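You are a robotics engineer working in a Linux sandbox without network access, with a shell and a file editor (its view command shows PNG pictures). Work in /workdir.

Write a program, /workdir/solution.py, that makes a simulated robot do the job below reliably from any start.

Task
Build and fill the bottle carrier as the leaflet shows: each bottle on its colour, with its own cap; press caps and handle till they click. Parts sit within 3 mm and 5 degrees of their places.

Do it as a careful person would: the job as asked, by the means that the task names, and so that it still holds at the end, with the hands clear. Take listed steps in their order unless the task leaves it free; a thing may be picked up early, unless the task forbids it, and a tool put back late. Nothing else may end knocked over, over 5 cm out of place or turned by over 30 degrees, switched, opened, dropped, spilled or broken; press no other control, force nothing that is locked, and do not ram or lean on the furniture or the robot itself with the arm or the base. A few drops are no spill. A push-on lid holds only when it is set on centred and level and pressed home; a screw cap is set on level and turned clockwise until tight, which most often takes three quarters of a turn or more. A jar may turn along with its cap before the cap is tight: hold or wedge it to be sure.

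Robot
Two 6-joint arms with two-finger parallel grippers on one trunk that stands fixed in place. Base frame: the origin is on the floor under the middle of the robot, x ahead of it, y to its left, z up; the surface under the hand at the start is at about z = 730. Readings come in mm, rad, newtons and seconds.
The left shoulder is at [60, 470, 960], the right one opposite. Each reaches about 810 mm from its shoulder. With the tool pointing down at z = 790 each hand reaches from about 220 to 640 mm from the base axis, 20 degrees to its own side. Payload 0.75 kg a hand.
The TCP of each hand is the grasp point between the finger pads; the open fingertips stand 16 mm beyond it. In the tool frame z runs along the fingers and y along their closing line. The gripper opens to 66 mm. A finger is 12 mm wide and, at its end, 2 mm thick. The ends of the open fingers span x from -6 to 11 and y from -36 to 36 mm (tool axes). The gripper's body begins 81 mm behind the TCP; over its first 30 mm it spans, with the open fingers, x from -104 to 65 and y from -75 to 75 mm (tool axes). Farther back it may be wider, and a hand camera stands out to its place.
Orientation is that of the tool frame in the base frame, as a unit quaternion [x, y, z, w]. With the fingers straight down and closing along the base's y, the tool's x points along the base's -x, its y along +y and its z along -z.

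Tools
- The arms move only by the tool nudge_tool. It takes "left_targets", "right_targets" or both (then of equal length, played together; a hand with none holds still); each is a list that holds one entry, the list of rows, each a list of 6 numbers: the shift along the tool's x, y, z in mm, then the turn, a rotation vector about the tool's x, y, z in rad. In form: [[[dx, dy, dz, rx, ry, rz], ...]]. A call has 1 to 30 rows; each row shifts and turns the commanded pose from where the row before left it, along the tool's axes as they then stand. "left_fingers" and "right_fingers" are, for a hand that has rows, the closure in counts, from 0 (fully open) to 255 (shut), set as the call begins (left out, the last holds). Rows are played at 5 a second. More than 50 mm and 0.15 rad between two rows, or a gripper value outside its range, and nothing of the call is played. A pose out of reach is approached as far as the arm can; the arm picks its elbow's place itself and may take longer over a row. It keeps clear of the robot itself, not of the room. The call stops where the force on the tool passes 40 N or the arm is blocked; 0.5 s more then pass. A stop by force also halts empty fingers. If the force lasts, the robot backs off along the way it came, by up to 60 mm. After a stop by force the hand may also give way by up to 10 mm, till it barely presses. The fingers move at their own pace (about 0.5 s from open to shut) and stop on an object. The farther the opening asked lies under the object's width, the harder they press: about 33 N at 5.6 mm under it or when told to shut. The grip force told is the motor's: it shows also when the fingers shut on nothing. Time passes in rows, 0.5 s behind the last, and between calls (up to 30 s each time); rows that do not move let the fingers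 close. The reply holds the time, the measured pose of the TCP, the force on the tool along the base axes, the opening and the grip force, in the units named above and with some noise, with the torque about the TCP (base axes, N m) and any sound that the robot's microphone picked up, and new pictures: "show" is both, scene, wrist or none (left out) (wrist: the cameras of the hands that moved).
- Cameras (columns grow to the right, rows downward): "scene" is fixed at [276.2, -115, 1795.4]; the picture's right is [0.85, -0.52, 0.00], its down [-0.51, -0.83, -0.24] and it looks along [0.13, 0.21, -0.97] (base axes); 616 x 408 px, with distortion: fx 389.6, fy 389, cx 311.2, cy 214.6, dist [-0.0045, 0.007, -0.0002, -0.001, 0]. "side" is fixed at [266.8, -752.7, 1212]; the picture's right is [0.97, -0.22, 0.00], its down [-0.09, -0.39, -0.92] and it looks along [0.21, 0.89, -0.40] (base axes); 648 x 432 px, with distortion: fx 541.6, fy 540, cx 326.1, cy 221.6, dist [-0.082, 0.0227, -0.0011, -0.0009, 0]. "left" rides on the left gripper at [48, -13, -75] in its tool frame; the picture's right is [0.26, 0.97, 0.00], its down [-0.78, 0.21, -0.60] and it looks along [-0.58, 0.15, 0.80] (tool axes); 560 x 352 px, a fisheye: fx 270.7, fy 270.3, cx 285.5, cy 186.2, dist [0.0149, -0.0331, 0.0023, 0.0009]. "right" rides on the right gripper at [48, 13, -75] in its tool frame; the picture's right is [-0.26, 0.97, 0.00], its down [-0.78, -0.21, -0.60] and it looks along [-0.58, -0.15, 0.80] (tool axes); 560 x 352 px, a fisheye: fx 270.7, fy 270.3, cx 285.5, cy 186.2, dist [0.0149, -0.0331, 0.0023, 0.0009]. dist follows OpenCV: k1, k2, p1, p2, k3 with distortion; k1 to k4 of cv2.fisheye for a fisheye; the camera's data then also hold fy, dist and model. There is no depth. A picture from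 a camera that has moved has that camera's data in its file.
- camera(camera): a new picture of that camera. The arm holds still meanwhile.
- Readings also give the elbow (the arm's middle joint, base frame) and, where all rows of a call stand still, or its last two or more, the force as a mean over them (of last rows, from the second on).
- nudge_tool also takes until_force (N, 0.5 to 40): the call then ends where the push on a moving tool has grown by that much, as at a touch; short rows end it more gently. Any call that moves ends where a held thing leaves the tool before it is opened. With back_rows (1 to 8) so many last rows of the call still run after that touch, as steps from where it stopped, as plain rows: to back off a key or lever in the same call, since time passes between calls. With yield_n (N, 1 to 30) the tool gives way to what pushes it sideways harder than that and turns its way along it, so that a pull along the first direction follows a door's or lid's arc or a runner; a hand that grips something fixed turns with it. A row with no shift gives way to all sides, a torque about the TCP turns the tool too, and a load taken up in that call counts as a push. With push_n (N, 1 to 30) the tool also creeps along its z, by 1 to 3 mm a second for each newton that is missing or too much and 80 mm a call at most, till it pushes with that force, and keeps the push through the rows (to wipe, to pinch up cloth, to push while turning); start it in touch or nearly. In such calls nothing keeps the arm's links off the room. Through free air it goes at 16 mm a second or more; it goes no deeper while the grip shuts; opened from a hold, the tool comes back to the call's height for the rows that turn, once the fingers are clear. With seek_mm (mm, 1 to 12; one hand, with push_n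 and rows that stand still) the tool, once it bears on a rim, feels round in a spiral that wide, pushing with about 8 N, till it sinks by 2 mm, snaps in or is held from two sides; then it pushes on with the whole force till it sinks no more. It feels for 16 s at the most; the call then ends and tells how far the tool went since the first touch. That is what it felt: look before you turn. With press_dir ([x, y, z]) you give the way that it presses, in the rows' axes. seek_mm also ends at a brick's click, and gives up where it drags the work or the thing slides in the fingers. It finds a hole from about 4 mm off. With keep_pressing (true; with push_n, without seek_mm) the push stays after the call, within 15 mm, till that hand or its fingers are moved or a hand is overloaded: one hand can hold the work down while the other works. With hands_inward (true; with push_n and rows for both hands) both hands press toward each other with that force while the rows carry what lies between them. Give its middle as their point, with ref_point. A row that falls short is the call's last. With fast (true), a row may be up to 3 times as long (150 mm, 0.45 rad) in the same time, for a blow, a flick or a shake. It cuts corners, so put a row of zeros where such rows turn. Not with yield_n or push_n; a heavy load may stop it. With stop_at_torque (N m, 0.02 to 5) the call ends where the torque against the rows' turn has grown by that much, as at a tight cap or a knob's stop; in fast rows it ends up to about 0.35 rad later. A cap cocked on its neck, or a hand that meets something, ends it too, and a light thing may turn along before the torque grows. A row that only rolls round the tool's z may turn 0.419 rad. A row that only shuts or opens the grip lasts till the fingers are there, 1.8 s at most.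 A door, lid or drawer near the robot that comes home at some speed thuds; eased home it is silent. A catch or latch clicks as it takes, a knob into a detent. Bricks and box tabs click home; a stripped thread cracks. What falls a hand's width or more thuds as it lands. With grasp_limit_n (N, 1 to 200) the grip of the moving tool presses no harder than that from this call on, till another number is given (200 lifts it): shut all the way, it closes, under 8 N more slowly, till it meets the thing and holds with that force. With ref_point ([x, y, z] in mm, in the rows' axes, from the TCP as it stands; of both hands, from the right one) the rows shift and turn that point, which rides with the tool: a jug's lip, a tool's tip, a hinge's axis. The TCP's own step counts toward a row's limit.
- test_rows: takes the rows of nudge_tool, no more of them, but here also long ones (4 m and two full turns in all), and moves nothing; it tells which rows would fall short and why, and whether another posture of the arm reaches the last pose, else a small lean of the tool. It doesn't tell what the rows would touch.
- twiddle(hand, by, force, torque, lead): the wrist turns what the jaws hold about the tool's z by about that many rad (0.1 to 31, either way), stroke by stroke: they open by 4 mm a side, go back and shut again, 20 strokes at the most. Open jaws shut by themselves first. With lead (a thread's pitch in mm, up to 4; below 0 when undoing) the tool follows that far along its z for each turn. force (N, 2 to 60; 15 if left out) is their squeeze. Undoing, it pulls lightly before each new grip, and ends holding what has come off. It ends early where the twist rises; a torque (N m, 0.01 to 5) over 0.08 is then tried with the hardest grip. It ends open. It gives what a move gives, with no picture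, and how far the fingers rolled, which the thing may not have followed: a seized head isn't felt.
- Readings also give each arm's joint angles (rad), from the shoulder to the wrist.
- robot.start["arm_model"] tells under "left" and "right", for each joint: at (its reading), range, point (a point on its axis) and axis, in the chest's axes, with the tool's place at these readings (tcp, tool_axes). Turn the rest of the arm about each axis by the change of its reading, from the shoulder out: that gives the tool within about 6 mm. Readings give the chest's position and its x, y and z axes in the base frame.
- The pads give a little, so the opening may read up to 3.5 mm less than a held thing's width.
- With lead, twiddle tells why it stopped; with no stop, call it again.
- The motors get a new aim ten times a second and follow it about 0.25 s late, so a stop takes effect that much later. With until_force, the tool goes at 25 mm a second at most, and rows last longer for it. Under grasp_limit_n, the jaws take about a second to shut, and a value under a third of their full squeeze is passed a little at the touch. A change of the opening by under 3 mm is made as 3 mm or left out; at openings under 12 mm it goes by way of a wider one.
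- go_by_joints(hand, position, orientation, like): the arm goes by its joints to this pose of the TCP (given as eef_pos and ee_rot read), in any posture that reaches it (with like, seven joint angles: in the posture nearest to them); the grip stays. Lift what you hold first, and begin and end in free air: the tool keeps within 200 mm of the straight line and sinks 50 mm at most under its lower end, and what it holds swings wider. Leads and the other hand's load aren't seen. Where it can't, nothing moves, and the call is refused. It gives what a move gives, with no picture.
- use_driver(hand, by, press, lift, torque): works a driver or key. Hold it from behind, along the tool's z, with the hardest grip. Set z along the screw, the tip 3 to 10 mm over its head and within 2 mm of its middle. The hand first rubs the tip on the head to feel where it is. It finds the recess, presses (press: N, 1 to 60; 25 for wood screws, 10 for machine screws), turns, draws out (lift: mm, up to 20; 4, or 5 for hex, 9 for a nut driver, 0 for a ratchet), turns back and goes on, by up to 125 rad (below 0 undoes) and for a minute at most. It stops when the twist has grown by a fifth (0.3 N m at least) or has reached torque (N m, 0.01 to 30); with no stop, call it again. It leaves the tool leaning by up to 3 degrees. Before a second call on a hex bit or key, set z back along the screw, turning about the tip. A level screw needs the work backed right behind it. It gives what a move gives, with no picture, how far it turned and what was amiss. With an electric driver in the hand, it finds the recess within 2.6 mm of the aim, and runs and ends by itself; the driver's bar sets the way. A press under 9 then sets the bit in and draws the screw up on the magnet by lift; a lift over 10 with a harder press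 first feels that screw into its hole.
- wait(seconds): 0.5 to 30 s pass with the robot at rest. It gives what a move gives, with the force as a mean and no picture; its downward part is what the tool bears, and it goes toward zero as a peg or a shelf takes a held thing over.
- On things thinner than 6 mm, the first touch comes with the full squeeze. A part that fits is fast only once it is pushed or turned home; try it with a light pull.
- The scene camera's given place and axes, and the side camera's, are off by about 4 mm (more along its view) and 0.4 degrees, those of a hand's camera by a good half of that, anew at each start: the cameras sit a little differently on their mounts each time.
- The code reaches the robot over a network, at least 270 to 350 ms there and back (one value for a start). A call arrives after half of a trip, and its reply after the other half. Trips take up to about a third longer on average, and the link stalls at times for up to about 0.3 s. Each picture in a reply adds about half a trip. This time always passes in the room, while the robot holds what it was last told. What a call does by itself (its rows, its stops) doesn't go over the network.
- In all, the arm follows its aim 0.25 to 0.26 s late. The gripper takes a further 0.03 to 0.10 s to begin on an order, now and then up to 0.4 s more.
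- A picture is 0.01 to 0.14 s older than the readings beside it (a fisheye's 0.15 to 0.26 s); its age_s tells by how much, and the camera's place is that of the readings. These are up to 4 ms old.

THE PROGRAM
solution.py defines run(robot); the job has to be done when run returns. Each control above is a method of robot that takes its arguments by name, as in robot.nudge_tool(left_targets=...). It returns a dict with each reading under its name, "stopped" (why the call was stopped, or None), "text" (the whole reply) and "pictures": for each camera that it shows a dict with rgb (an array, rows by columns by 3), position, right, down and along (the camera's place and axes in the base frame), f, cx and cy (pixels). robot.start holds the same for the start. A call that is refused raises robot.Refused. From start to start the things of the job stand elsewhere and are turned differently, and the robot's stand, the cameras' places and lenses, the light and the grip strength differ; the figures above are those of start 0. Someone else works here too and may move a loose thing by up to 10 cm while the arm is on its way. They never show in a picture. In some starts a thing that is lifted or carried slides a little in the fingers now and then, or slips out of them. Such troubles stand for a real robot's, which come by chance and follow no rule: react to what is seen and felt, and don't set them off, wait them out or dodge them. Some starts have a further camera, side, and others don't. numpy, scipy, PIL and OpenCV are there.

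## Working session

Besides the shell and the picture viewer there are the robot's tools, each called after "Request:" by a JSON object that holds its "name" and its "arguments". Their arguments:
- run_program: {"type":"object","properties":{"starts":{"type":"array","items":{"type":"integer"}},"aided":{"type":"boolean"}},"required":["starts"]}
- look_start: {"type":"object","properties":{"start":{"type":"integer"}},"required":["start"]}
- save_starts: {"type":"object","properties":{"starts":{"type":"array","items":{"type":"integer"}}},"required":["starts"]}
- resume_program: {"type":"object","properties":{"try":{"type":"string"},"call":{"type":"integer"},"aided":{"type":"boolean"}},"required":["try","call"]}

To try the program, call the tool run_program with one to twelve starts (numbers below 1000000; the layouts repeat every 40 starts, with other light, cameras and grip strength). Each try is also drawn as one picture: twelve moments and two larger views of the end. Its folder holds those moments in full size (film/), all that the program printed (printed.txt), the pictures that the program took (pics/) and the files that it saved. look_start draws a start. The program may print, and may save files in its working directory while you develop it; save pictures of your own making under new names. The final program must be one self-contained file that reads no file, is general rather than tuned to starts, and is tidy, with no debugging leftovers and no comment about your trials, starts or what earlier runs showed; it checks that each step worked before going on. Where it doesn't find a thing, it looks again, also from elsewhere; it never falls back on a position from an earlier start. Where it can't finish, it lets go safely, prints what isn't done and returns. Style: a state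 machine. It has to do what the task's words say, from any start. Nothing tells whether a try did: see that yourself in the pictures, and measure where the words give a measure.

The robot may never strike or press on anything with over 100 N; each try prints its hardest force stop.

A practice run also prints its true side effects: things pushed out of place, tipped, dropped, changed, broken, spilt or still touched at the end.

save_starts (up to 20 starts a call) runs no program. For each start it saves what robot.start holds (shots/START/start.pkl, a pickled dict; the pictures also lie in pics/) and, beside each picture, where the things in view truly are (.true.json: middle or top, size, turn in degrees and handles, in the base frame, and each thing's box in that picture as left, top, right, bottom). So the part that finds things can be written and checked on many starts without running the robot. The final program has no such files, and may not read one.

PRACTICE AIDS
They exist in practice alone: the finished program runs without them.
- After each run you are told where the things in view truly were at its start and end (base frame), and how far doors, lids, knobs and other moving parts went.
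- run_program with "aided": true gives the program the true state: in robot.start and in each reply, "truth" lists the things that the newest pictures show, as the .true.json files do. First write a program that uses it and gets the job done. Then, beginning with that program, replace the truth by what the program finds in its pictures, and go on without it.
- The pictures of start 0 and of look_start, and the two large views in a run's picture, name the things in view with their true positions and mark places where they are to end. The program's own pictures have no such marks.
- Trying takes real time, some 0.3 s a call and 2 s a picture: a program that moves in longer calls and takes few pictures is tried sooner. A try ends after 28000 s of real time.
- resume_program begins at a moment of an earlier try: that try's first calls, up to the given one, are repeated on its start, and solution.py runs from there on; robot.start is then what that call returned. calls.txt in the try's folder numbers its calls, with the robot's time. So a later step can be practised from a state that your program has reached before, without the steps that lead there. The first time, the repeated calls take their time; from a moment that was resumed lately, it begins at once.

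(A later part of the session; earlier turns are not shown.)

View /tmp/m.png

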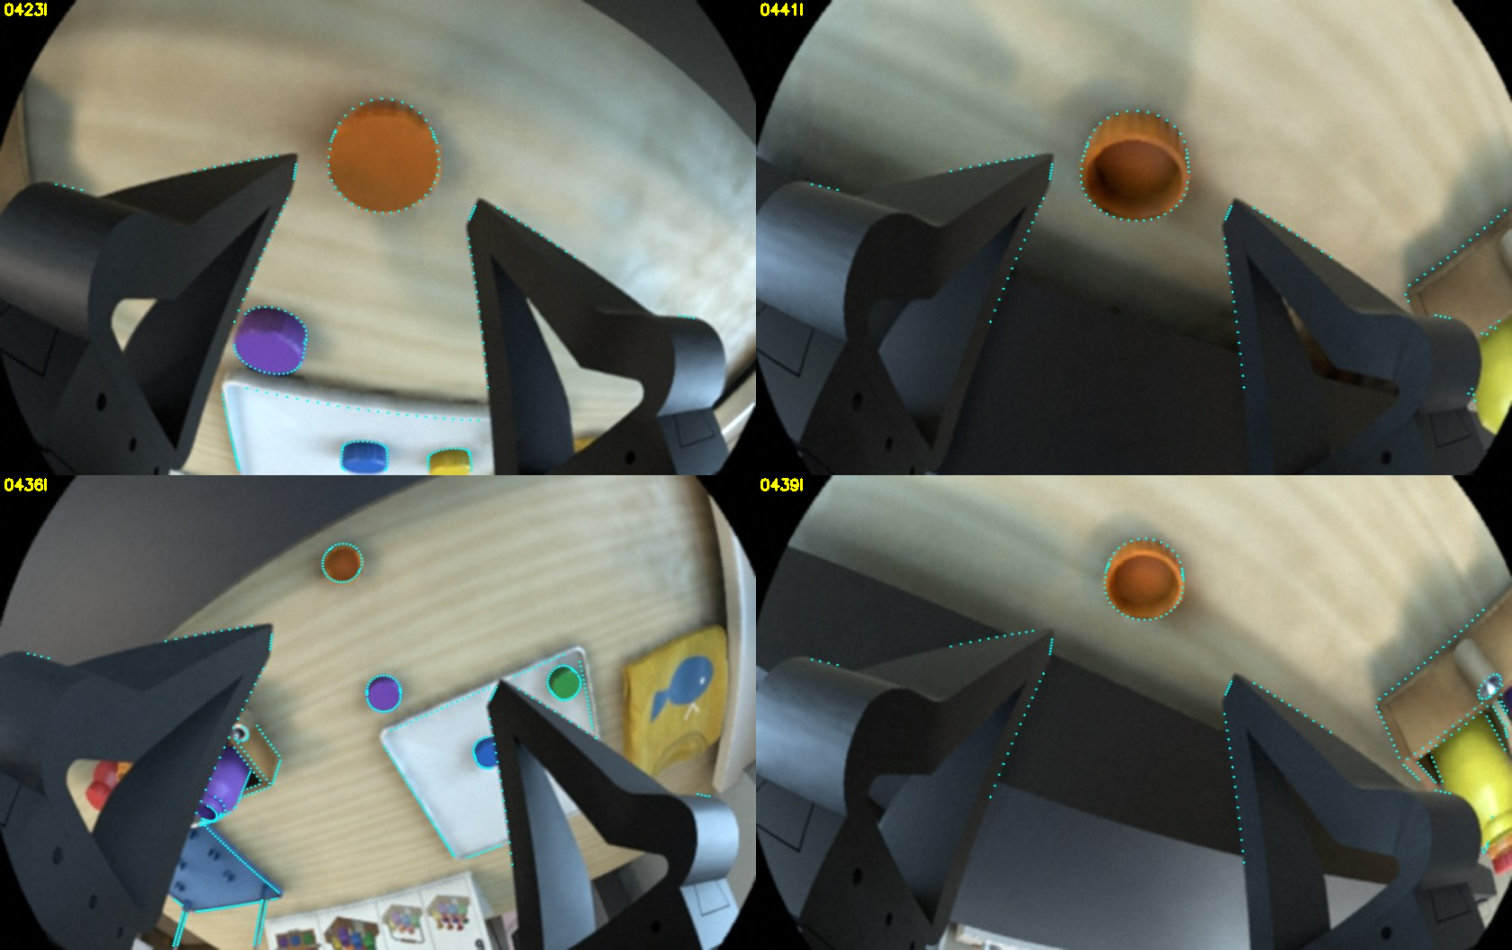

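```bash
cd /workdir && wc -l src/*.py && cat src/f_job.py
```

```text
  112 src/a_geometry.py
  271 src/b_shapes.py
  338 src/c_belief.py
  368 src/d_arm.py
  194 src/e_parts.py
  616 src/f_job.py
 1899 total


# ---------------------------------------------------------------------------------------------------- the job

WORK_PLACE = np.array([305.0, 24.0])
STIR = spread(2.0, 0.0, 0.0, 1.0)


def grid(x, y, step, heights, yaws=(0,)):
    """Upright poses all over a patch of the table."""
    cells = np.array(list(product(np.arange(*x, step), np.arange(*y, step), heights)))
    poses = np.repeat([turn("z", yaw) for yaw in yaws], len(cells), 0)
    poses[:, :3, 3] = np.tile(cells, (len(yaws), 1))
    return poses


class Job:
    """The state machine. Each state is a method that returns the name of the next."""

    def __init__(self, robot):
        self.robot = robot
        self.belief = belief = Belief()
        self.left, self.right = self.arms = [Arm(robot, belief, name, self.hear) for name in ("left", "right")]
        self.left.fellow, self.right.fellow = self.right, self.left
        self.room = Body(belief, "room", room_shape(), local=np.eye(4))
        self.carrier = carrier = Body(belief, "carrier", carrier_shape())
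        self.kit = Body(belief, "blue tray", kit_shape())
        self.tray = Body(belief, "white tray", tray_shape((-128, 128), (-116.5, 116.5)))
        end_on = [fingertips((x, 0, 38), 180, tilt) for x, tilt in ((62, 48), (66, 52), (68, 58), (10, 0), (10, 15))]
        off_middle = [fingertips((22, 0, 38), yaw, tilt) for tilt in (0, 10, 20, 30) for yaw in (180, 0)]
        on_top = [fingertips((0, 0, 44), yaw, tilt) for tilt in (0, 10, 20, 30) for yaw in (180, 0)]
        self.boards = [Board(belief, "long divider", board_shape(186, 5, 60, (-32, 32), (53, 31)), carrier,
                             shift(z=FLOOR), WALL_TOP, end_on)]
        self.boards += [Board(belief, "short divider", board_shape(126, 5, 60, (0,), (5, 29)), carrier,
                              shift(x, 0, FLOOR) @ turn("z", 90), WALL_TOP, off_middle) for x in (-32, 32)]
        self.boards += [Plate(belief, "name plate", board_shape(50, 4, 58), carrier, shift(0, -74.5, 12), 37.0, on_top)]
        self.bottles = [Bottle(belief, colour, carrier) for colour in COLOURS]
        self.caps = [Cap(belief, colour, bottle) for colour, bottle in zip(COLOURS, self.bottles)]
        self.handle = Handle(belief, carrier)
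        self.steps = [self.boards[:1], self.boards[1:3], self.boards[3:], self.bottles, self.caps, [self.handle]]
        self.parts = [part for step in self.steps for part in step]
        self.part = None
        self.draws = self.setbacks = 0
        self.inspected = False
        self.state = "wake"

    def run(self):
        while self.state:
            self.step()

    def step(self):
        try:
            self.state = getattr(self, self.state)()
        except (Setback, self.robot.Refused) as setback:
            print(f"{self.state}: {setback}")
            self.setbacks += 1
            ending = {"abandon": "finish", "finish": "report"}
            self.state = ending.get(self.state, "recover" if self.setbacks < 25 else "abandon")

    def hear(self, text):
        """Notes whether the part in work has clicked home or popped off again."""
        sounds = re.findall(r"\b(snap|click|pop)", text)
        if sounds and self.part and self.part.clicks:
            self.part.done = self.part.clicked = sounds[-1] != "pop"

    # ------------------------------------------------------------------------------------------ seeing

    def look(self, *arms, skip=()):
        """Takes pictures, and fits the nearest things in them to keep the arms calibrated."""
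        views = [arm.view() for arm in arms]
        for view in views:
            eye = view.camera.pose()[:3, 3]
            near = [body for body in (self.carrier, *self.parts) if body.known and body not in skip
                    and body.parent not in self.bottles and self.belief.exposure(body, view) > 0.3]
            near.sort(key=lambda body: norm(apply(body.pose(), body.shape.skin) - eye, axis=1).min())
            for body in near[:4]:
                self.belief.observe(body, [view], 0.7)
        return views

    def track(self, body, views, doubt, axes=None, scales=(1, 3, 8), enough=0.8):
        """Fits the body near its believed pose, allowing it more and more of a move. None if it is out of view."""
        before, best = self.belief.save(), (0.55, None)
        for number, scale in enumerate(scales):
            body.loosen(scale * doubt, axes)
            quality = self.belief.observe(body, views)
            if quality is not None and quality - 0.06 * number > best[0]:
                best = quality - 0.06 * number, self.belief.save()
            self.belief.restore(before)
            if quality is None or best[0] > enough:
                break
        self.belief.restore(best[1] or before)
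        return True if best[1] else None if quality is None else False

    def floor_at(self, point):
        """The height of the tray's floor or the table under a point."""
        for tray in (self.kit, self.tray):
            if tray.known and tray.shape.distance(apply(inv(tray.pose()), [(*point[:2], TABLE + 2)]))[0] < 0:
                return TABLE + TRAY_FLOOR
        return TABLE

    def search(self, body, view, poses, least=0.75):
        """Looks for the body all over a picture."""
        before, best = self.belief.save(), (least, None)
        body.local = None
        cleared = self.belief.save()
        for pose in self.belief.candidates(body, view, poses, 3):
            round_part = isinstance(body, Round)
            if round_part and self.tray.known:
                pose = upright(pose, self.floor_at(pose[:3, 3]))
            self.belief.discover(body, view, pose, spread(60, 0.3, 0.05, 0 if round_part else 20))
            quality = self.belief.observe(body, [view], least) or 0
            if quality > best[0] and self.belief.exposure(body, view) > (0.55 if body is not self.carrier else 0.4):
                if not round_part or self.belief.clearance([(body.shape, np.eye(4))], [body.pose()],
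                                                           (body, self.tray, self.room))[0] > -4:
                    best = quality, self.belief.save()
            self.belief.restore(cleared)
        self.belief.restore(best[1] or before)
        return best[1] is not None

    def take_stock(self, view):
        """Refines what is known with this picture and looks in it for what is not, or is not where it was."""
        def missing(body):
            if not body.known:
                return True
            shown = self.belief.exposure(body, view)
            return shown > 0.3 and not self.track(body, [view], STIR / 8, scales=(1, 12)) and shown > 0.55

        if missing(self.carrier):
            self.search(self.carrier, view, grid((220, 720), (-220, 300), 10, [TABLE], range(0, 360, 10)))
        if not self.kit.known and self.search(self.kit, view, grid((380, 720), (-460, -40), 10, [TABLE],
                                                                   range(-130, -45, 5)), 0.8):
            places = (0, 0), (-45, -55), (-45, -110), (78, -85), (0, 54.5)
            for part, place in zip((*self.boards, self.handle), places):
                doubt = spread(1, 0.3, 1, 0.7) + ([0, 0, 0, 0.03, -0.01, 0] if part is self.handle else np.zeros(6))
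                part.reset(self.kit, shift(*place, TRAY_FLOOR), doubt)
        for part in (*self.boards, self.handle):
            missing(part)
        for bottle in sorted(self.bottles, key=lambda bottle: not bottle.known):
            if not bottle.done and missing(bottle):
                self.search(bottle, view, grid((220, 740), (60, 640), 6, [TABLE + TRAY_FLOOR]), 0.7)
        if not self.tray.known and all(bottle.known for bottle in self.bottles):
            places = np.array([bottle.pose()[:3, 3] for bottle in self.bottles])
            self.tray.reset(None, shift(np.sort(places[:, 0])[-2] - 93, np.median(places[:, 1]), TABLE),
                            spread(9, 0, 0, 3))
            if self.belief.exposure(self.tray, view) < 0.4 or (self.belief.observe(self.tray, [view], 0.75) or 0) < 0.75:
                self.tray.local = None
        for cap in self.caps:
            if self.tray.known and not cap.done and missing(cap):
                self.search(cap, view, grid((200, 720), (0, 640), 4, [TABLE + 3]))

    def circle_carrier(self, arm, distance):
        """Lets the arm see the carrier in several postures, which settles the offsets of its joints."""
        arm.fellow.park()
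        target = self.carrier.pose()[:3, 3] + [0, 0, 20]
        ahead = heading(target - arm.shoulder)
        for swing, elevation in ((0, 50), (55, 65), (-55, 65)):
            if arm.watch(target, ahead + swing, elevation, distance):
                view = arm.view()
                arm.linkage.doubt_more()
                self.belief.observe(arm.hand, [view])
                self.track(self.carrier, [view], STIR / 4, scales=(1, 10, 30))

    # ------------------------------------------------------------------------------------------ states

    def wake(self):
        """Learns where each camera sits on its hand, from the fingers in its picture."""
        for arm in self.arms:
            arm.anchor()
            arm.move(arm.raised(arm.pose(), 1000))
            arm.park()
            arm.fingers(Arm.OPEN)
            self.belief.observe(arm.hand, [arm.view()])
        return "orient"

    def orient(self):
        """Finds the carrier and calibrates both arms on it."""
        stations = [(self.left, (500, 50), -35, 65, 380), (self.left, (560, 150), -20, 60, 330),
                    (self.right, (500, -30), 45, 65, 350), (self.right, (380, 50), 60, 70, 350)]
        for arm, target, yaw, elevation, distance in stations:
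            if arm is self.right:
                self.left.park()
            if arm.watch(np.array([*target, TABLE + 20]), yaw, elevation, distance) and self.search(
                    self.carrier, arm.view(), grid((220, 720), (-220, 300), 10, [TABLE], range(0, 360, 10))):
                self.circle_carrier(arm, 300)
                self.circle_carrier(arm.fellow, 300)
                return "survey"
        raise Setback("the carrier is not to be found")

    def survey(self):
        """Finds both trays and all parts."""
        kit = [(490, -240, 25, 78, 420), (500, -220, 0, 65, 350), (480, -320, 0, 75, 400), (520, -140, 30, 65, 380)]
        tray = [(540, 330, 0, 70, 400), (480, 270, -25, 70, 400), (380, 330, 0, 88, 400), (380, 200, -50, 80, 380),
                (420, 480, 20, 80, 350), (600, 330, -30, 55, 280), (280, 330, -60, 80, 350), (600, 240, 10, 55, 300)]
        for arm, stations, things in ((self.right, kit, [self.kit]), (self.left, tray, self.bottles + self.caps)):
            arm.fellow.park()
            for number, (x, y, yaw, elevation, distance) in enumerate(stations):
                if number < 2 or not all(thing.known for thing in things):
                    if arm.watch(np.array([x, y, TABLE + 20]), yaw, elevation, distance):
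                        self.take_stock(arm.view())
        return "draw"

    def plan_drag(self):
        """Poses along which the carrier slides, clear of the other things, to where both arms reach it."""
        cells = np.stack(np.meshgrid(np.arange(100, 900, 4.0), np.arange(-400, 500, 4.0)), -1)
        points = np.c_[cells.reshape(-1, 2), np.full(cells.size // 2, TABLE + 10)]
        taken = np.zeros(len(points), bool)
        for body in self.belief.solids((self.carrier, *self.left.limbs, *self.right.limbs)):
            taken |= body.shape.distance(apply(inv(body.pose()), points)) < 3
        free = (~taken).reshape(cells.shape[:2]).astype(np.uint8)
        room = 4 * (cv2.distanceTransform(free, cv2.DIST_L2, 5) - cv2.distanceTransform(1 - free, cv2.DIST_L2, 5))
        outline = np.array([complex(x, y) for x, y, _ in field((-102, 102), (-72, 72), 0, (9, 7))]
                           + [120, -120, -28 - 81j, 28 - 81j])
        pose = self.carrier.pose()
        start = np.array([*pose[:2, 3], heading(pose[:3, 0])])
        blend = np.array([np.interp(np.linspace(0, 3, 37), range(4), corner) for corner in np.eye(4)]).T
        best = np.inf, None
        for goal_yaw in start[2] + wrap(np.array([-90, 90]) - start[2]):
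            mean = np.linspace(start, [*WORK_PLACE, goal_yaw], 4)
            width = np.array([(0, 0, 0), (50, 50, 30), (50, 50, 30), (12, 25, 2)], float)
            for _ in range(14):
                draws = mean + width * self.belief.random.standard_normal((400, 4, 3))
                paths = blend @ draws
                feet = paths[..., :1] + 1j * paths[..., 1:2] + np.exp(1j * np.radians(paths[..., 2:])) * outline
                gaps = sample(room, (np.stack([feet.real, feet.imag], -1).reshape(400, -1, 2) - cells[0, 0]) / 4)
                crowding = np.maximum(0, 24 - gaps.reshape(feet.shape).min(2)) ** 2
                cost = (norm(np.diff(draws, axis=1) * [1, 1, 1.5], axis=2).sum(1) + 4 * crowding.mean(1)
                        + crowding.max(1) + 2 * crowding[:, -1] + 10 * np.maximum(0, 216 - feet[:, -1, -1].real) ** 2
                        + (((draws[:, -1] - [*WORK_PLACE, goal_yaw]) / [1.5, 2.5, 0.3]) ** 2).sum(1))
                elite = draws[np.argsort(cost)[:25]]
                mean, width = elite.mean(0), 0.7 * elite.std(0) + 0.4 * width
                if cost.min() < best[0]:
                    best = cost.min(), paths[cost.argmin()]
        return [shift(x, y, TABLE) @ turn("z", yaw) for x, y, yaw in best[1]]

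    def draw(self):
        """Draws the carrier in by one of its walls, in as many goes as the arms need."""
        carrier, path = self.carrier, self.plan_drag()
        distance, angle = gap(carrier.pose(), path[-1])
        if distance < 18 and angle < 8:
            return "calibrate"
        self.draws += 1
        if self.draws > 6:
            raise Setback("the carrier cannot be drawn in")
        spots = [(x, y * (WALL_Y + WALL / 2), 0) for x in (-64, 64) for y in (-1, 1)]
        spots += [(x * (WALL_X + WALL / 2), y, 90) for x in (-1, 1) for y in (-36, 36)]
        options = []
        for arm, (x, y, yaw), flip, tilt in product(self.arms, spots, (0, 180), (0, 15, 28, 40, 50)):
            hold = fingertips((x, y, WALL_TOP - 20), yaw + flip, tilt)
            if np.isfinite(arm.strain(path[0] @ hold) + arm.strain(shift(z=50) @ path[0] @ hold)):
                strains, rolls = [], [arm.joints(path[0] @ hold)[5]]
                for pose in path:
                    rolls.append(arm.joints(pose @ hold)[5])
                    if not np.isfinite(strain := arm.strain(pose @ hold)) or abs(rolls[-1] - rolls[-2]) > 1:
                        break
                    strains.append(strain)
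                options.append((len(strains) - tilt / 25 - max(strains), len(strains), arm, hold))
        best = 0, 0, None, None
< truncated lines 266-314 >
...lose_in(self, arm, body, hold, doubt):
        """Brings the open fingers round the body, looking on the way. False if it is not where it was."""
        for distance in (75, 22):
            grasp = body.pose() @ hold
            stop = shift(*(distance * unit(np.array([0, 0, 1.0]) - grasp[:3, 2]))) @ grasp
            if distance == 75:
                arm.travel(arm.raised(stop, 0))
            else:
                arm.move(stop)
            if not self.track(body, self.look(arm, skip=[body]), doubt) or gap(body.pose() @ hold, grasp)[0] > 15:
                return False
        arm.settle(body.pose() @ hold, 1.2)
        return True

    def plan_grasp(self, part):
        """Chooses the arm, the hold and the turn at the seat that leave the hand room and strain the arm least.
        Returns that room."""
        def best(base, lift, width):
            poses = [base @ turn("z", angle) @ hold for angle in part.turns]
            strains = np.array([max(arm.strain(pose), arm.strain(shift(z=lift) @ pose)) for pose in poses])
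            rooms = np.full(len(poses), -np.inf)
            within = np.flatnonzero(np.isfinite(strains))
            if len(within):
                rooms[within] = arm.room([poses[i] for i in within], width, (*part.load(), *arm.fellow.limbs))
            merits = np.minimum(rooms, 0.2 * np.minimum(rooms, 8) + 2.4) - 1.5 * strains
            choice = np.argmax(merits)
            return merits[choice], rooms[choice], turn("z", part.turns[choice])

        found = -np.inf, -np.inf
        for arm, (rank, hold) in product(self.arms, enumerate(part.holds)):
            here, room, spin = best(part.pose(), part.lift, part.ajar() if part.parent is part.home else part.opening)
            if here - 0.1 * rank > found[0]:
                there, space, respin = best(part.home.pose() @ part.seat, part.entry, part.ajar())
                if min(here, there) - 0.1 * rank > found[0]:
                    found = min(here, there) - 0.1 * rank, min(room, space)
                    part.arm, part.hold, part.goal = arm, spin @ hold, part.seat @ respin @ inv(spin)
        return found[1]

    def choose(self):
        """Picks the next part, in the order of the leaflet."""
        waiting = next((step for step in ([part for part in step if not part.done] for step in self.steps) if step), [])
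        if waiting in ([], [self.handle]) and not self.inspected:
            return "inspect"
        if not waiting:
            return "finish"
        if not all(part.known for part in waiting):
            self.part = next(part for part in waiting if not part.known)
            return "locate"
        if isinstance(waiting[0], Bottle):
            waiting.sort(key=lambda part: (not part.standing(), -norm(part.pose()[:3, 3] - self.left.shoulder)))
        rooms = {}
        for part in waiting:
            rooms[part] = self.plan_grasp(part)
            if rooms[part] > 2.5:
                break
        self.part = max(rooms, key=rooms.get)
        self.part.attempts += 1
        if self.part.attempts > 7:
            return "abandon"
        if rooms[self.part] < 0:
            raise Setback(f"no room to take the {self.part.name}")
        return "grasp"

    def take_post(self, part):
        """Sends the other arm to watch the part's seat from the side, clear of the arm that works there."""
        worker, watcher = part.arm, part.arm.fellow
        stops = [self.tool_at(part, pose) for pose in (*part.looks(), np.eye(4))]
        target = apply(part.place() @ part.looks()[-1], part.shape.skin.mean(0))
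        posts = [watcher.facing(target, *way) for way in product(range(-180, 180, 20), (22, 36, 50), part.ranges)]
        posts = [watcher.pose()] + [post for post in posts if watcher.strain(post) < 1.5]
        rooms = watcher.room(posts, Arm.OPEN)
        for stop in (shift(z=70) @ stops[0], *stops):
            with worker.imagine(stop):
                rooms = np.minimum(rooms, watcher.room(posts, Arm.OPEN))
        merits = np.full(len(posts), -np.inf)
        with worker.imagine(stops[-2]):
            for i in np.flatnonzero(rooms > 30):
                with watcher.imagine(posts[i]):
                    sights = [target - arm.camera.pose()[:3, 3] for arm in self.arms]
                    merits[i] = (2 * self.belief.exposure(part, watcher.eye) + norm(np.cross(*unit(np.array(sights))))
                                 + self.belief.exposure(part.home, watcher.eye) + 0.4 * (i == 0)
                                 - norm(target - watcher.camera.pose()[:3, 3]) / 250 - watcher.strain(posts[i]) / 4)
        if any(i == 0 or watcher.go(posts[i]) for i in np.argsort(-merits)[:6] if np.isfinite(merits[i])):
            watcher.fingers(Arm.OPEN)
        else:
            watcher.park()

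    def grasp(self):
        part, arm = self.part, self.part.arm
        self.inspected = False
        grasp = part.pose() @ part.hold
        with arm.imagine(grasp):
            crowded = arm.fellow.room([arm.fellow.pose()])[0] < 25
        if crowded or arm.side * arm.fellow.pose()[1, 3] > 0:
            arm.fellow.park()
        standing = isinstance(part, Bottle) and part.standing()
        if standing:
            self.take_post(part)
        arm.anchor()
        arm.fingers(part.ajar() if part.parent is part.home else part.opening)
        if not self.close_in(arm, part, part.hold, STIR * ([1, 1, 1, 1, 1, 0] if isinstance(part, Round) else 1)):
            raise Setback(f"the {part.name} has moved")
        arm.fingers(0, part.grip_force)
        if not part.fits(arm.width):
            raise Setback(f"the fingers missed the {part.name}")
        part.origin = arm.pose()
        part.attach(arm.hand)
        part.loosen(part.shake / 2, arm.pads())
        if standing:
            self.track(part, self.look(*self.arms, skip=[part]), spread(0.3), scales=(1, 8))
            arm.move(self.tool_at(part, np.eye(4)), free=False)
            return "centre"
        arm.move(shift(z=part.lift) @ arm.pose(), step=20)
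        return "carry"

    def tool_at(self, part, pose):
        """The pose of the hand that has the part at this pose relative to its seat."""
        return part.place() @ pose @ inv(part.local)

    def carry(self):
        """Takes the part to just over its seat, finding with both cameras how it sits in the fingers."""
        part, arm = self.part, self.part.arm
        for number, pose in enumerate(part.looks()):
            if number == 0:
                arm.travel(arm.raised(self.tool_at(part, pose), 0))
                self.take_post(part)
                arm.anchor()
            else:
                arm.move(self.tool_at(part, pose))
            views = self.look(*self.arms, skip=[part, part.home])
            self.track(part.home, views, STIR / 4 * [1, 1, 0, 0, 0, part.home is self.carrier])
            if not self.track(part, views, part.slide / (3 if number else 1), arm.pads()):
                raise Setback(f"the {part.name} is not seen in the fingers")
        if isinstance(part, Bottle):
            part.local = shift(*arm.bias) @ part.local
        return "insert"

    def insert(self):
        """Lowers the part in short steps, till it is down or bears on something. One that strays from its line
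        before it has entered is raised for another go."""
        part, arm = self.part, self.part.arm
        first, *way = part.way_in()
        foot = part.local[:3, 3]
        arm.settle(self.tool_at(part, first), 0.8, foot)
        for pose in way:
            for push in part.pushes:
                height = part.error()[2, 3]
                if height > part.rim and not push:
                    arm.steer(foot)
                arm.drive(self.tool_at(part, pose), push=push)
                at_rim = height > part.rim and (part.error()[2, 3] < part.rim + 2 or arm.miss()[2] > 2.2)
                if at_rim and norm(arm.miss(foot)[:2]) > part.capture + 0.4 * part.strays:
                    part.strays += 1
                    arm.move(self.tool_at(part, part.looks()[-1]))
                    return "insert"
                if arm.miss()[2] < 2.2 or part.error()[2, 3] < part.rest:
                    break
            if arm.miss()[2] >= 2.2 or part.error()[2, 3] < part.rest:
                break
        if isinstance(part, Bottle) and part.error()[2, 3] < 8:
            return "centre"
        if push:
            arm.unload()
        return "release"

    def centre(self):
        """Slides a bottle on the floor of its cell to the middle of its dot."""
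        part, arm, push = self.part, self.part.arm, 0
        for attempt in range(8):
            *aside, height = part.error()[:3, 3]
            if norm(aside) < 0.6 + 0.12 * attempt and height < 1.2 + 0.15 * attempt:
                break
            push += 2 if height > 1.2 and push < 8 else 0
            arm.steer(part.local[:3, 3])
            arm.drive(self.tool_at(part, np.eye(4)), push=push)
        return "release"

    def review(self, part):
        """Looks with both cameras how the part and what bears it stand now."""
        views = self.look(*self.arms, skip=[part, part.home, self.carrier])
        self.track(self.carrier, views, STIR / 2)
        if part.home is not self.carrier:
            self.track(part.home, views, spread(0.5), scales=(1, 3))
        if not part.clicked and not self.track(part, views, part.shake / 10, scales=(1, 10, 30, 80), enough=0.6):
            raise Setback(f"the {part.name} is not where it was left")

    def release(self):
        """Lets the part go. Where a bottle then stands tells how far the cameras misjudge one in the fingers."""
        part, arm = self.part, self.part.arm
        expected, first = part.error()[:3, 3], part.attempts == 1
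        part.let_go()
        arm.fingers(part.ajar())
        arm.back_off(60)
        self.review(part)
        if isinstance(part, Bottle) and part.standing() and first:
            surprise = (inv(arm.pose()) @ self.carrier.pose())[:3, :2] @ (part.error()[:2, 3] - expected[:2])
            arm.bias += np.clip(surprise, -1.5, 1.5) * [0.6, 0.3, 0]
        return "check"

    def press(self):
        """Presses on the middle of the part, harder and harder till it clicks."""
        part, arm = self.part, self.part.arm
        part.presses += 1
        arm.fingers(part.pressing_width)
        top = apply(part.pose(), (0, 0, part.top))
        yaws = range(-180, 180, 15) if isinstance(part, Round) else heading(part.pose()[:3, 1]) + np.array([0, 180])
        options = [fingertips(top, yaw, tilt) for tilt in (0, 6, 12, 18) for yaw in yaws]
        aim = min(options, key=lambda pose: arm.strain(pose) + (180 - slant(pose)) / 10 + gap(pose, arm.pose())[1] / 200)
        arm.travel(shift(z=25) @ aim)
        arm.settle(shift(z=7) @ aim, 1)
        for push in range(0, 56 if part.clicks else 20, 4):
            arm.drive(shift(z=-1) @ aim, push=push)
            aim[2, 3] = min(aim[2, 3], arm.pose()[2, 3])
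            if part.clicked or arm.force > 32:
                break
        arm.unload()
        if part.clicked:
            part.reset(part.home, part.goal, part.shake / 10)
        else:
            part.loosen(part.shake / 2)
        arm.back_off(55)
        self.review(part)
        return "check"

    def check(self):
        part = self.part
        part.done = part.clicked if part.clicks else part.seated()
        if not part.done and part.entered() and part.presses < 2 * part.attempts:
            return "press"
        if isinstance(part, Cap):
            part.home.done = part.home.seated()
        return "choose"

    def inspect(self):
        """Looks at the filled carrier from both sides, and has what is off its place put right."""
        target = apply(self.carrier.pose(), (0, 0, 70))
        for bottle in self.bottles:
            bottle.loosen(bottle.shake / 2)
        for arm in self.arms:
            arm.fellow.park()
            if arm.watch(target, heading(target - arm.shoulder), 60, 230):
                view = arm.view()
                self.track(self.carrier, [view], STIR / 2)
                for bottle in self.bottles:
                    self.track(bottle, [view], bottle.shake / 5, scales=(1,))
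        for bottle in self.bottles:
            bottle.done = bottle.seated()
        self.inspected = True
        return "choose"

    def recover(self):
        """Gets the hands out of what went wrong, and goes on with the part if it is still in the fingers."""
        part = self.part
        if part and part.held():
            if part.clicked:
                return "release"
            if part.fits(part.arm.width):
                part.attempts += 1
                part.arm.back_off(np.clip(part.lift - part.error()[2, 3], 0, part.lift))
                return "carry" if part.attempts <= 7 else "abandon"
            part.attach(None)
        if self.carrier.parent:
            self.carrier.attach(None)
        for arm in self.arms:
            if arm.room([arm.pose()])[0] < 30:
                arm.fingers(min(Arm.OPEN, arm.width + 12))
                arm.back_off(70)
        return "orient" if part is None else "choose" if part.clicked else "locate"

    def locate(self):
        """Looks for a part that is not where it should be, first round that place and then everywhere."""
        part = self.part
        places = [part.pose()[:3, 3]] if part.known else []
        arms = (part.arm, part.arm.fellow) if part.arm else self.arms
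        for arm, place in product(arms, places + [(500, 300), (350, 0), (500, -250), (350, 450)]):
            target = np.array([*place[:2], TABLE + 20])
            for swing, elevation in ((0, 75), (50, 60)):
                arm.fellow.park()
                if arm.watch(target, heading(target - arm.shoulder) + swing, elevation, 330):
                    view = arm.view()
                    self.take_stock(view)
                    if part.known and self.belief.exposure(part, view) > 0.4 and self.track(part, [view], STIR / 4, scales=(1,)):
                        return "choose"
        return "abandon"

    def abandon(self):
        """Sets a part that is still in the fingers down where it came from, or else on what is under it."""
        part = self.part
        if part and part.held():
            arm = part.arm
            arm.go(shift(z=part.lift) @ part.origin)
            arm.move(arm.pose(), free=False)
            while arm.aim[2, 3] > part.origin[2, 3] and arm.miss()[2] < 4:
                arm.drive(shift(z=-6) @ arm.aim)
            part.attach(None)
            arm.fingers(part.ajar())
            arm.back_off(70)
        return "finish"

    def finish(self):
        for arm in (*self.arms, self.left):
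            arm.park()
        return "report"

    def report(self):
        missing = [part.name for part in self.parts if not part.done]
        print("not done: " + ", ".join(missing) if missing else "The carrier is built and filled.")


def run(robot):
    Job(robot).run()
```

```bash
cd /workdir && cat src/e_parts.py && cat dev/build.sh && cat dev/wrap.py
```

```text
# ---------------------------------------------------------------------------------------------------- parts

class Part(Body):
    """A thing to be put in. Its seat is a pose on its home, and the other poses here are relative to the seat."""

    turns = (0,)
    grip_force = 200
    clicks = False
    pushes, rest, capture = (0, 4, 8), 1.0, np.inf
    lift, entry = 40.0, 80.0
    ranges = (190, 250, 310)
    shake = spread(1.5, 1.5, 2, 1)
    slide = np.array([1.5, 0.5, 1.5, *np.radians([1.5, 3, 1])])

    def __init__(self, belief, name, shape, home, seat):
        super().__init__(belief, name, shape)
        self.home, self.seat = home, seat
        self.arm = self.hold = self.goal = self.origin = None
        self.done = self.clicked = False
        self.attempts = self.presses = self.strays = 0

    def ajar(self):
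        return min(self.opening, self.width + 12)

    def held(self):
        return self.arm is not None and self.parent is self.arm.hand

    def fits(self, width):
        """Whether fingers that stopped at this width have the part between them."""
        return max(self.width / 2, self.width - 5) < width < self.width + 3

    def place(self):
        return self.home.pose() @ self.goal

    def error(self):
        """The part's pose relative to its seat, in the nearest of the turns that look alike."""
        error = inv(self.home.pose() @ self.seat) @ self.pose()
        return error @ turn("z", min(self.turns, key=lambda angle: abs(wrap(heading(error[:3, 0]) + angle))))

    def seated(self):
        error = self.error()
        *aside, above = apply(error, (0, 0, 0.6 * self.top)) - [0, 0, 0.6 * self.top]
        return norm(aside) < 2.8 and abs(above) < 2 and gap(error, np.eye(4))[1] < 5

    def entered(self):
        """Whether the part is so far in that a push would bring it home."""
        error = self.error()
        return norm(error[:2, 3]) < 4.5 and error[2, 3] < self.rim - 1.5 and gap(error, np.eye(4))[1] < 8

    def let_go(self):
        """Has the belief leave the part where it comes to rest when the fingers open."""
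        self.attach(self.home)
        self.loosen(self.shake)


class Board(Part):
    """A divider or the plate. One lower corner goes in first and draws the carrier into line for the other."""

    turns = (0, 180)
    opening, pressing_width = 28.0, 0.0
    drop = 16.0

    def __init__(self, belief, name, shape, home, seat, rim, holds):
        super().__init__(belief, name, shape, home, seat)
        self.rim, self.holds = rim - seat[2, 3], holds
        self.half, self.width, self.top = shape.skin.max(0) * [1, 2, 1]

    def leaning(self, offset, height, drop):
        """The board with its leading corner at this height, shifted that way and so much below the other."""
        lean = turn("y", np.degrees(np.arcsin(drop / 2 / self.half)))
        return shift(self.half + offset, 0, height) @ lean @ shift(-self.half)

    def looks(self):
        return [self.leaning(-2.5, self.top + 12, self.drop), self.leaning(-2.5, self.rim + 9, self.drop)]

    def way_in(self):
        drop, caught = self.drop, self.rim - self.drop / 2
        steps = ((-2.5, self.rim + 4, drop), (-2.5, caught, drop), (1.5, caught, drop), (1.5, caught - 1, drop / 2),
                 (1.4, caught - 4, 0), (1, caught - 11, 0), (0.6, caught / 3, 0), (0.6, 0.5, 0))
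        return [self.leaning(*step) for step in steps]

    def let_go(self):
        if self.entered() and self.error()[2, 3] < 4:
            self.reset(self.home, self.goal, spread(0.8, 1, 1, 0.5))
        else:
            super().let_go()


class Plate(Board):
    """The plate finds its slot by sliding down the wall."""

    turns = (0,)
    drop = 10.0

    def looks(self):
        return [shift(y=-3.5) @ pose for pose in super().looks()]

    def way_in(self):
        return [shift(y=1.5) @ pose for pose in super().way_in()]


class Round(Part):
    turns = tuple(range(0, 360, 15))

    def error(self):
        error = inv(self.home.pose() @ self.seat) @ self.pose()
        return error @ turn("z", -heading(error[:3, 0]))


class Bottle(Round):
    opening, width = 62.0, 50.0
    lift, entry = 110.0, 80.0
    pushes, rim = (0, 3), 3.0
    shake = spread(1)
    holds = [fingertips((0, 0, height), 0, tilt) for height in (59, 67) for tilt in (0, 8, 14, 18, 22, 26, 30)]

    def __init__(self, belief, colour, carrier):
        super().__init__(belief, colour + " bottle", bottle_shape(colour), carrier, shift(*DOTS[colour], FLOOR))

    def pieces(self):
        return self.load()

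    def seated(self):
        """A bottle without its cap has to be nearer to its place, since capping shifts it."""
        slack = (1.4 if len(self.load()) == 1 else 2.2) + 0.2 * self.attempts
        return self.standing() and norm(self.error()[:2, 3]) < min(slack, 3)

    def standing(self):
        error = self.error()
        return norm(error[:2, 3]) < 9 and abs(error[2, 3]) < 3 and slant(error) < 4

    def entered(self):
        return False

    def let_go(self):
        self.attach(self.home)
        if abs(self.error()[2, 3]) < 5:
            self.reset(self.home, upright(self.local, FLOOR), self.shake)
        else:
            self.loosen(spread(2, 2, 3))

    def looks(self):
        return [shift(z=75), shift(z=25)]

    def way_in(self):
        return [shift(z=z) for z in (7, 3, 0)]


class Cap(Round):
    opening, width, pressing_width = 52.0, 2 * CAP_RADIUS, 16.0
    clicks = True
    top, entry, rim, rest, capture = CAP_TOP, 45.0, 9.0, 5.5, 2.0
    shake = spread(1.2, 1.2, 0.6)
    slide = np.array([1.5, 0.5, 1.5, *np.radians([0.4, 0.7, 0.4])])
    holds = [fingertips((0, 0, 3.5 + tilt / 10), 0, tilt) for tilt in (0, 6, 12, 18, 24, 30)]

    def __init__(self, belief, colour, bottle):
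        super().__init__(belief, colour + " cap", cap_shape(colour), bottle, shift(z=96.5))

    def let_go(self):
        if norm(self.error()[:2, 3]) < 8 and self.error()[2, 3] < 7.5:
            bottle = self.home
            bottle.reset(bottle.home, bottle.local @ shift(*self.error()[:2, 3] / 2), bottle.shake)
            self.reset(bottle, shift(z=1) @ self.seat, spread(0.25, 1, 0.8))
        else:
            super().let_go()

    def looks(self):
        return [shift(*(-28 * self.hold[:2, 0]), 45), shift(z=22)]

    def way_in(self):
        return [shift(z=z) for z in (17, 13.5, 10.5, 7.5, 4.5, 2)]


class Handle(Part):
    turns = (0, 180)
    opening, width, pressing_width = 50.0, 18.8, 40.0
    clicks = True
    lift, entry, rim, rest, capture = 45.0, 60.0, 23.5, 2.0, 3.0
    top = HANDLE_HEIGHT + 9
    shake = spread(1.5, 1.5, 1.5, 1)
    holds = [shift(z=HANDLE_HEIGHT) @ turn("x", side * tilt) @ pointing((0, 0, 3), 0)
             for tilt in (0, 12, 20, 26, 32, 38) for side in (-1, 1)]

    def __init__(self, belief, carrier):
        super().__init__(belief, "handle", handle_shape(), carrier, shift(z=24.3))

    def looks(self):
        return [shift(z=56), shift(z=38)]

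    def way_in(self):
        return [shift(z=z) for z in (32, 27, 23, 18, 12, 6, 1)]
#!/bin/bash
# usage: dev/build.sh ["python options line"]
cd /workdir; cat src/*.py > solution.py; python - "$1" <<'PY'
import sys
open('solution.py','a').write(open('dev/wrap.py').read().replace('#OPTIONS',sys.argv[1] if len(sys.argv)>1 else ''))
PY
python -c "import ast;ast.parse(open('/workdir/solution.py').read())"


# ======== practice wrapper (not part of the final program)
import pickle, sys, os, time, io, traceback
np.set_printoptions(suppress=True,precision=1,linewidth=200)
RESUME=None; UNTIL=None; EXP=None
#OPTIONS
class Proxy:
    def __init__(s,robot):
        s.r=robot; s.start=robot.start; s.Refused=robot.Refused; s.log=[('start',{},robot.start)]; s.n=0; s.t=0
    def __getattr__(s,name):
        def f(**k):
            s.n+=1
            try: r=getattr(s.r,name)(**k)
            except s.Refused as e: print('   REFUSED',name,e); s.log.append((name,k,e)); raise
            s.log.append((name,k,r)); s.t=r.get('time_s',s.t); s.last=r
            x=[l for l in r['text'].split('\n') if l and not l.startswith(('left_','right_','chest','time_s','left j','right j','stops so far'))] if name!='camera' else ''
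            if x: print('   TXT',s.n,x)
            return r
        return f
def _d(M): return np.r_[M[:3,3],heading(M[:3,0]),slant(M)]
def _e(M): return unscrew(M)*[1,1,1,57.3,57.3,57.3]
PX=None; VIEWS=[]
_obs=Belief.observe
def _observe(self,body,views,least=0.45):
    b=body.pose().copy(); q=_obs(self,body,views,least)
    if q is not None: print(f'      obs {body.name} {"+".join(v.tag for v in views)} q={q:.2f}{"" if q>=least else " REJ"}',_e(inv(b)@body.pose()) if q>=least else '')
    return q
Belief.observe=_observe
def _flush():
    os.makedirs('ov',exist_ok=True)
    while VIEWS:
        v=VIEWS.pop(); im=cv2.resize(np.clip(v.image,0,255).astype(np.uint8)[...,::-1],None,fx=1.5,fy=1.5,interpolation=cv2.INTER_CUBIC)
        for b in v.camera.belief.solids():
            if b.name in('room','forearm'): continue
            s=Sighting(v,b)
            if len(s.points):
                for u in (s.pixels(s.points)+.5)*1.5-.5: cv2.circle(im,tuple(np.round(u*16).astype(int)),11,(255,255,0),-1,cv2.LINE_AA,4)
        cv2.imwrite(f'ov/{v.tag}.jpg',im,[1,88])
_vi=View.__init__
def _vinit(self,p,c):
    _vi(self,p,c); self.tag=f'{PX.n:04d}{c.name[0]}'
    if OVERLAY and PX.n: VIEWS.append(self)
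View.__init__=_vinit
OVERLAY=globals().get('OVERLAY',True)
_pl=Arm.play
def _play(self,rows,**o):
    _flush(); _pl(self,rows,**o)
    if o: print(f'   {PX.n} {self.name[0]} fingers',o.get(self.name+'_fingers'),'w',self.width,'F',PX.last[self.name+'_gripper_force'])
Arm.play=_play
_mv=Arm.drive
def _drive(self,*poses,**k):
    _flush(); _mv(self,*poses,**k); P=self.pose(); T=poses[-1]; held=[b for b in self.belief.bodies if b.parent is self.hand and isinstance(b,Part)]
    print(f'   {PX.n} {self.name[0]} t{PX.t:.0f} to',T[:3,3].round(),'err',self.miss(),f'{gap(P,T)[1]:.1f}d F',np.array(PX.last[self.name+'_force']).round(),k.get('push') or '',*[('part',b.error()[:3,3]) [1] for b in held if b.home.known and norm(b.error()[:2,3])<20])
Arm.drive=_drive
class _P(pickle.Pickler):
    def persistent_id(s,o):
        if isinstance(o,Proxy): return 'robot'
        if type(o).__name__=='method': return 'robot'
        if isinstance(o,type) and o.__name__ in globals() and globals()[o.__name__] is o: return 'class:'+o.__name__
class _U(pickle.Unpickler):
    def persistent_load(s,i): return PX if i=='robot' else globals()[i[6:]]
def _load(path):
    old,n=_U(open(path,'rb')).load(); job=Job(PX); PX.n=n
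    keep=[i for i,b in enumerate(old.belief.bodies) if b.name!='scene']; ix=np.concatenate([np.arange(6*i,6*i+6) for i in keep]); old.belief.cov=old.belief.cov[np.ix_(ix,ix)]; old.belief.bodies=[old.belief.bodies[i] for i in keep]
    m={id(a):b for a,b in zip(old.belief.bodies,job.belief.bodies)}; m.update({id(a):b for a,b in zip(old.arms,job.arms)})
    tr=lambda v: m.get(id(v),v)
    job.belief.cov=old.belief.cov; job.belief.random=old.belief.random
    for a,b in [*zip(old.belief.bodies,job.belief.bodies),*zip(old.arms,job.arms),(old,job)]:
        for k,v in vars(a).items():
            if k in('belief','robot','seat','holds','rim','eye','limbs','span','scene','hear') or k=='shape' or (a is old and isinstance(v,list) and k not in('log',)) : continue
            setattr(b,k,tr(v))
    for a in job.arms: a.hand.shape=gripper_shape(round(a.width*2)/2)
    return job
def run(robot):
    global PX
    real=sys.stdout; sys.stdout=open('out.txt','w',buffering=1); PX=Proxy(robot); t0=time.time(); job=None
    try:
        if RESUME:
            PX.start=pickle.load(open(os.path.dirname(RESUME)+'/start.pkl','rb')); job=_load(RESUME)
        else: job=Job(PX)
        os.makedirs('ck',exist_ok=True); pickle.dump(PX.start,open('ck/start.pkl','wb'))
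        if EXP: EXP(job); job.state=None
        while job.state:
            _flush(); name=job.part.name if job.part else ''
            print(f'== {PX.n} {job.state} {name} t={PX.t:.0f} real={time.time()-t0:.0f} cpu={time.process_time():.0f}')
            if UNTIL and eval(UNTIL): break
            _P(open(f'ck/{PX.n:04d}_{job.state}.pkl','wb')).dump((job,PX.n))
            if job.state=='check': p=job.part; print('CHECK',p.name,p.seated(),p.clicked,_e(p.error()),_e(p.home.error())[:3] if isinstance(p,Cap) else '')
            job.step()
        _flush()
    except Exception: traceback.print_exc(file=sys.stdout); traceback.print_exc(file=real)
    finally:
        pickle.dump(PX.log,open('log.pkl','wb'))
        if job:
            for b in job.belief.solids(): print('END',b.name,_d(b.pose()))
            for a in job.arms: print('END',a.name,np.degrees(a.linkage.local),a.linkage.parent.local[:3,3]-a.shoulder)
        sys.stdout=real
```

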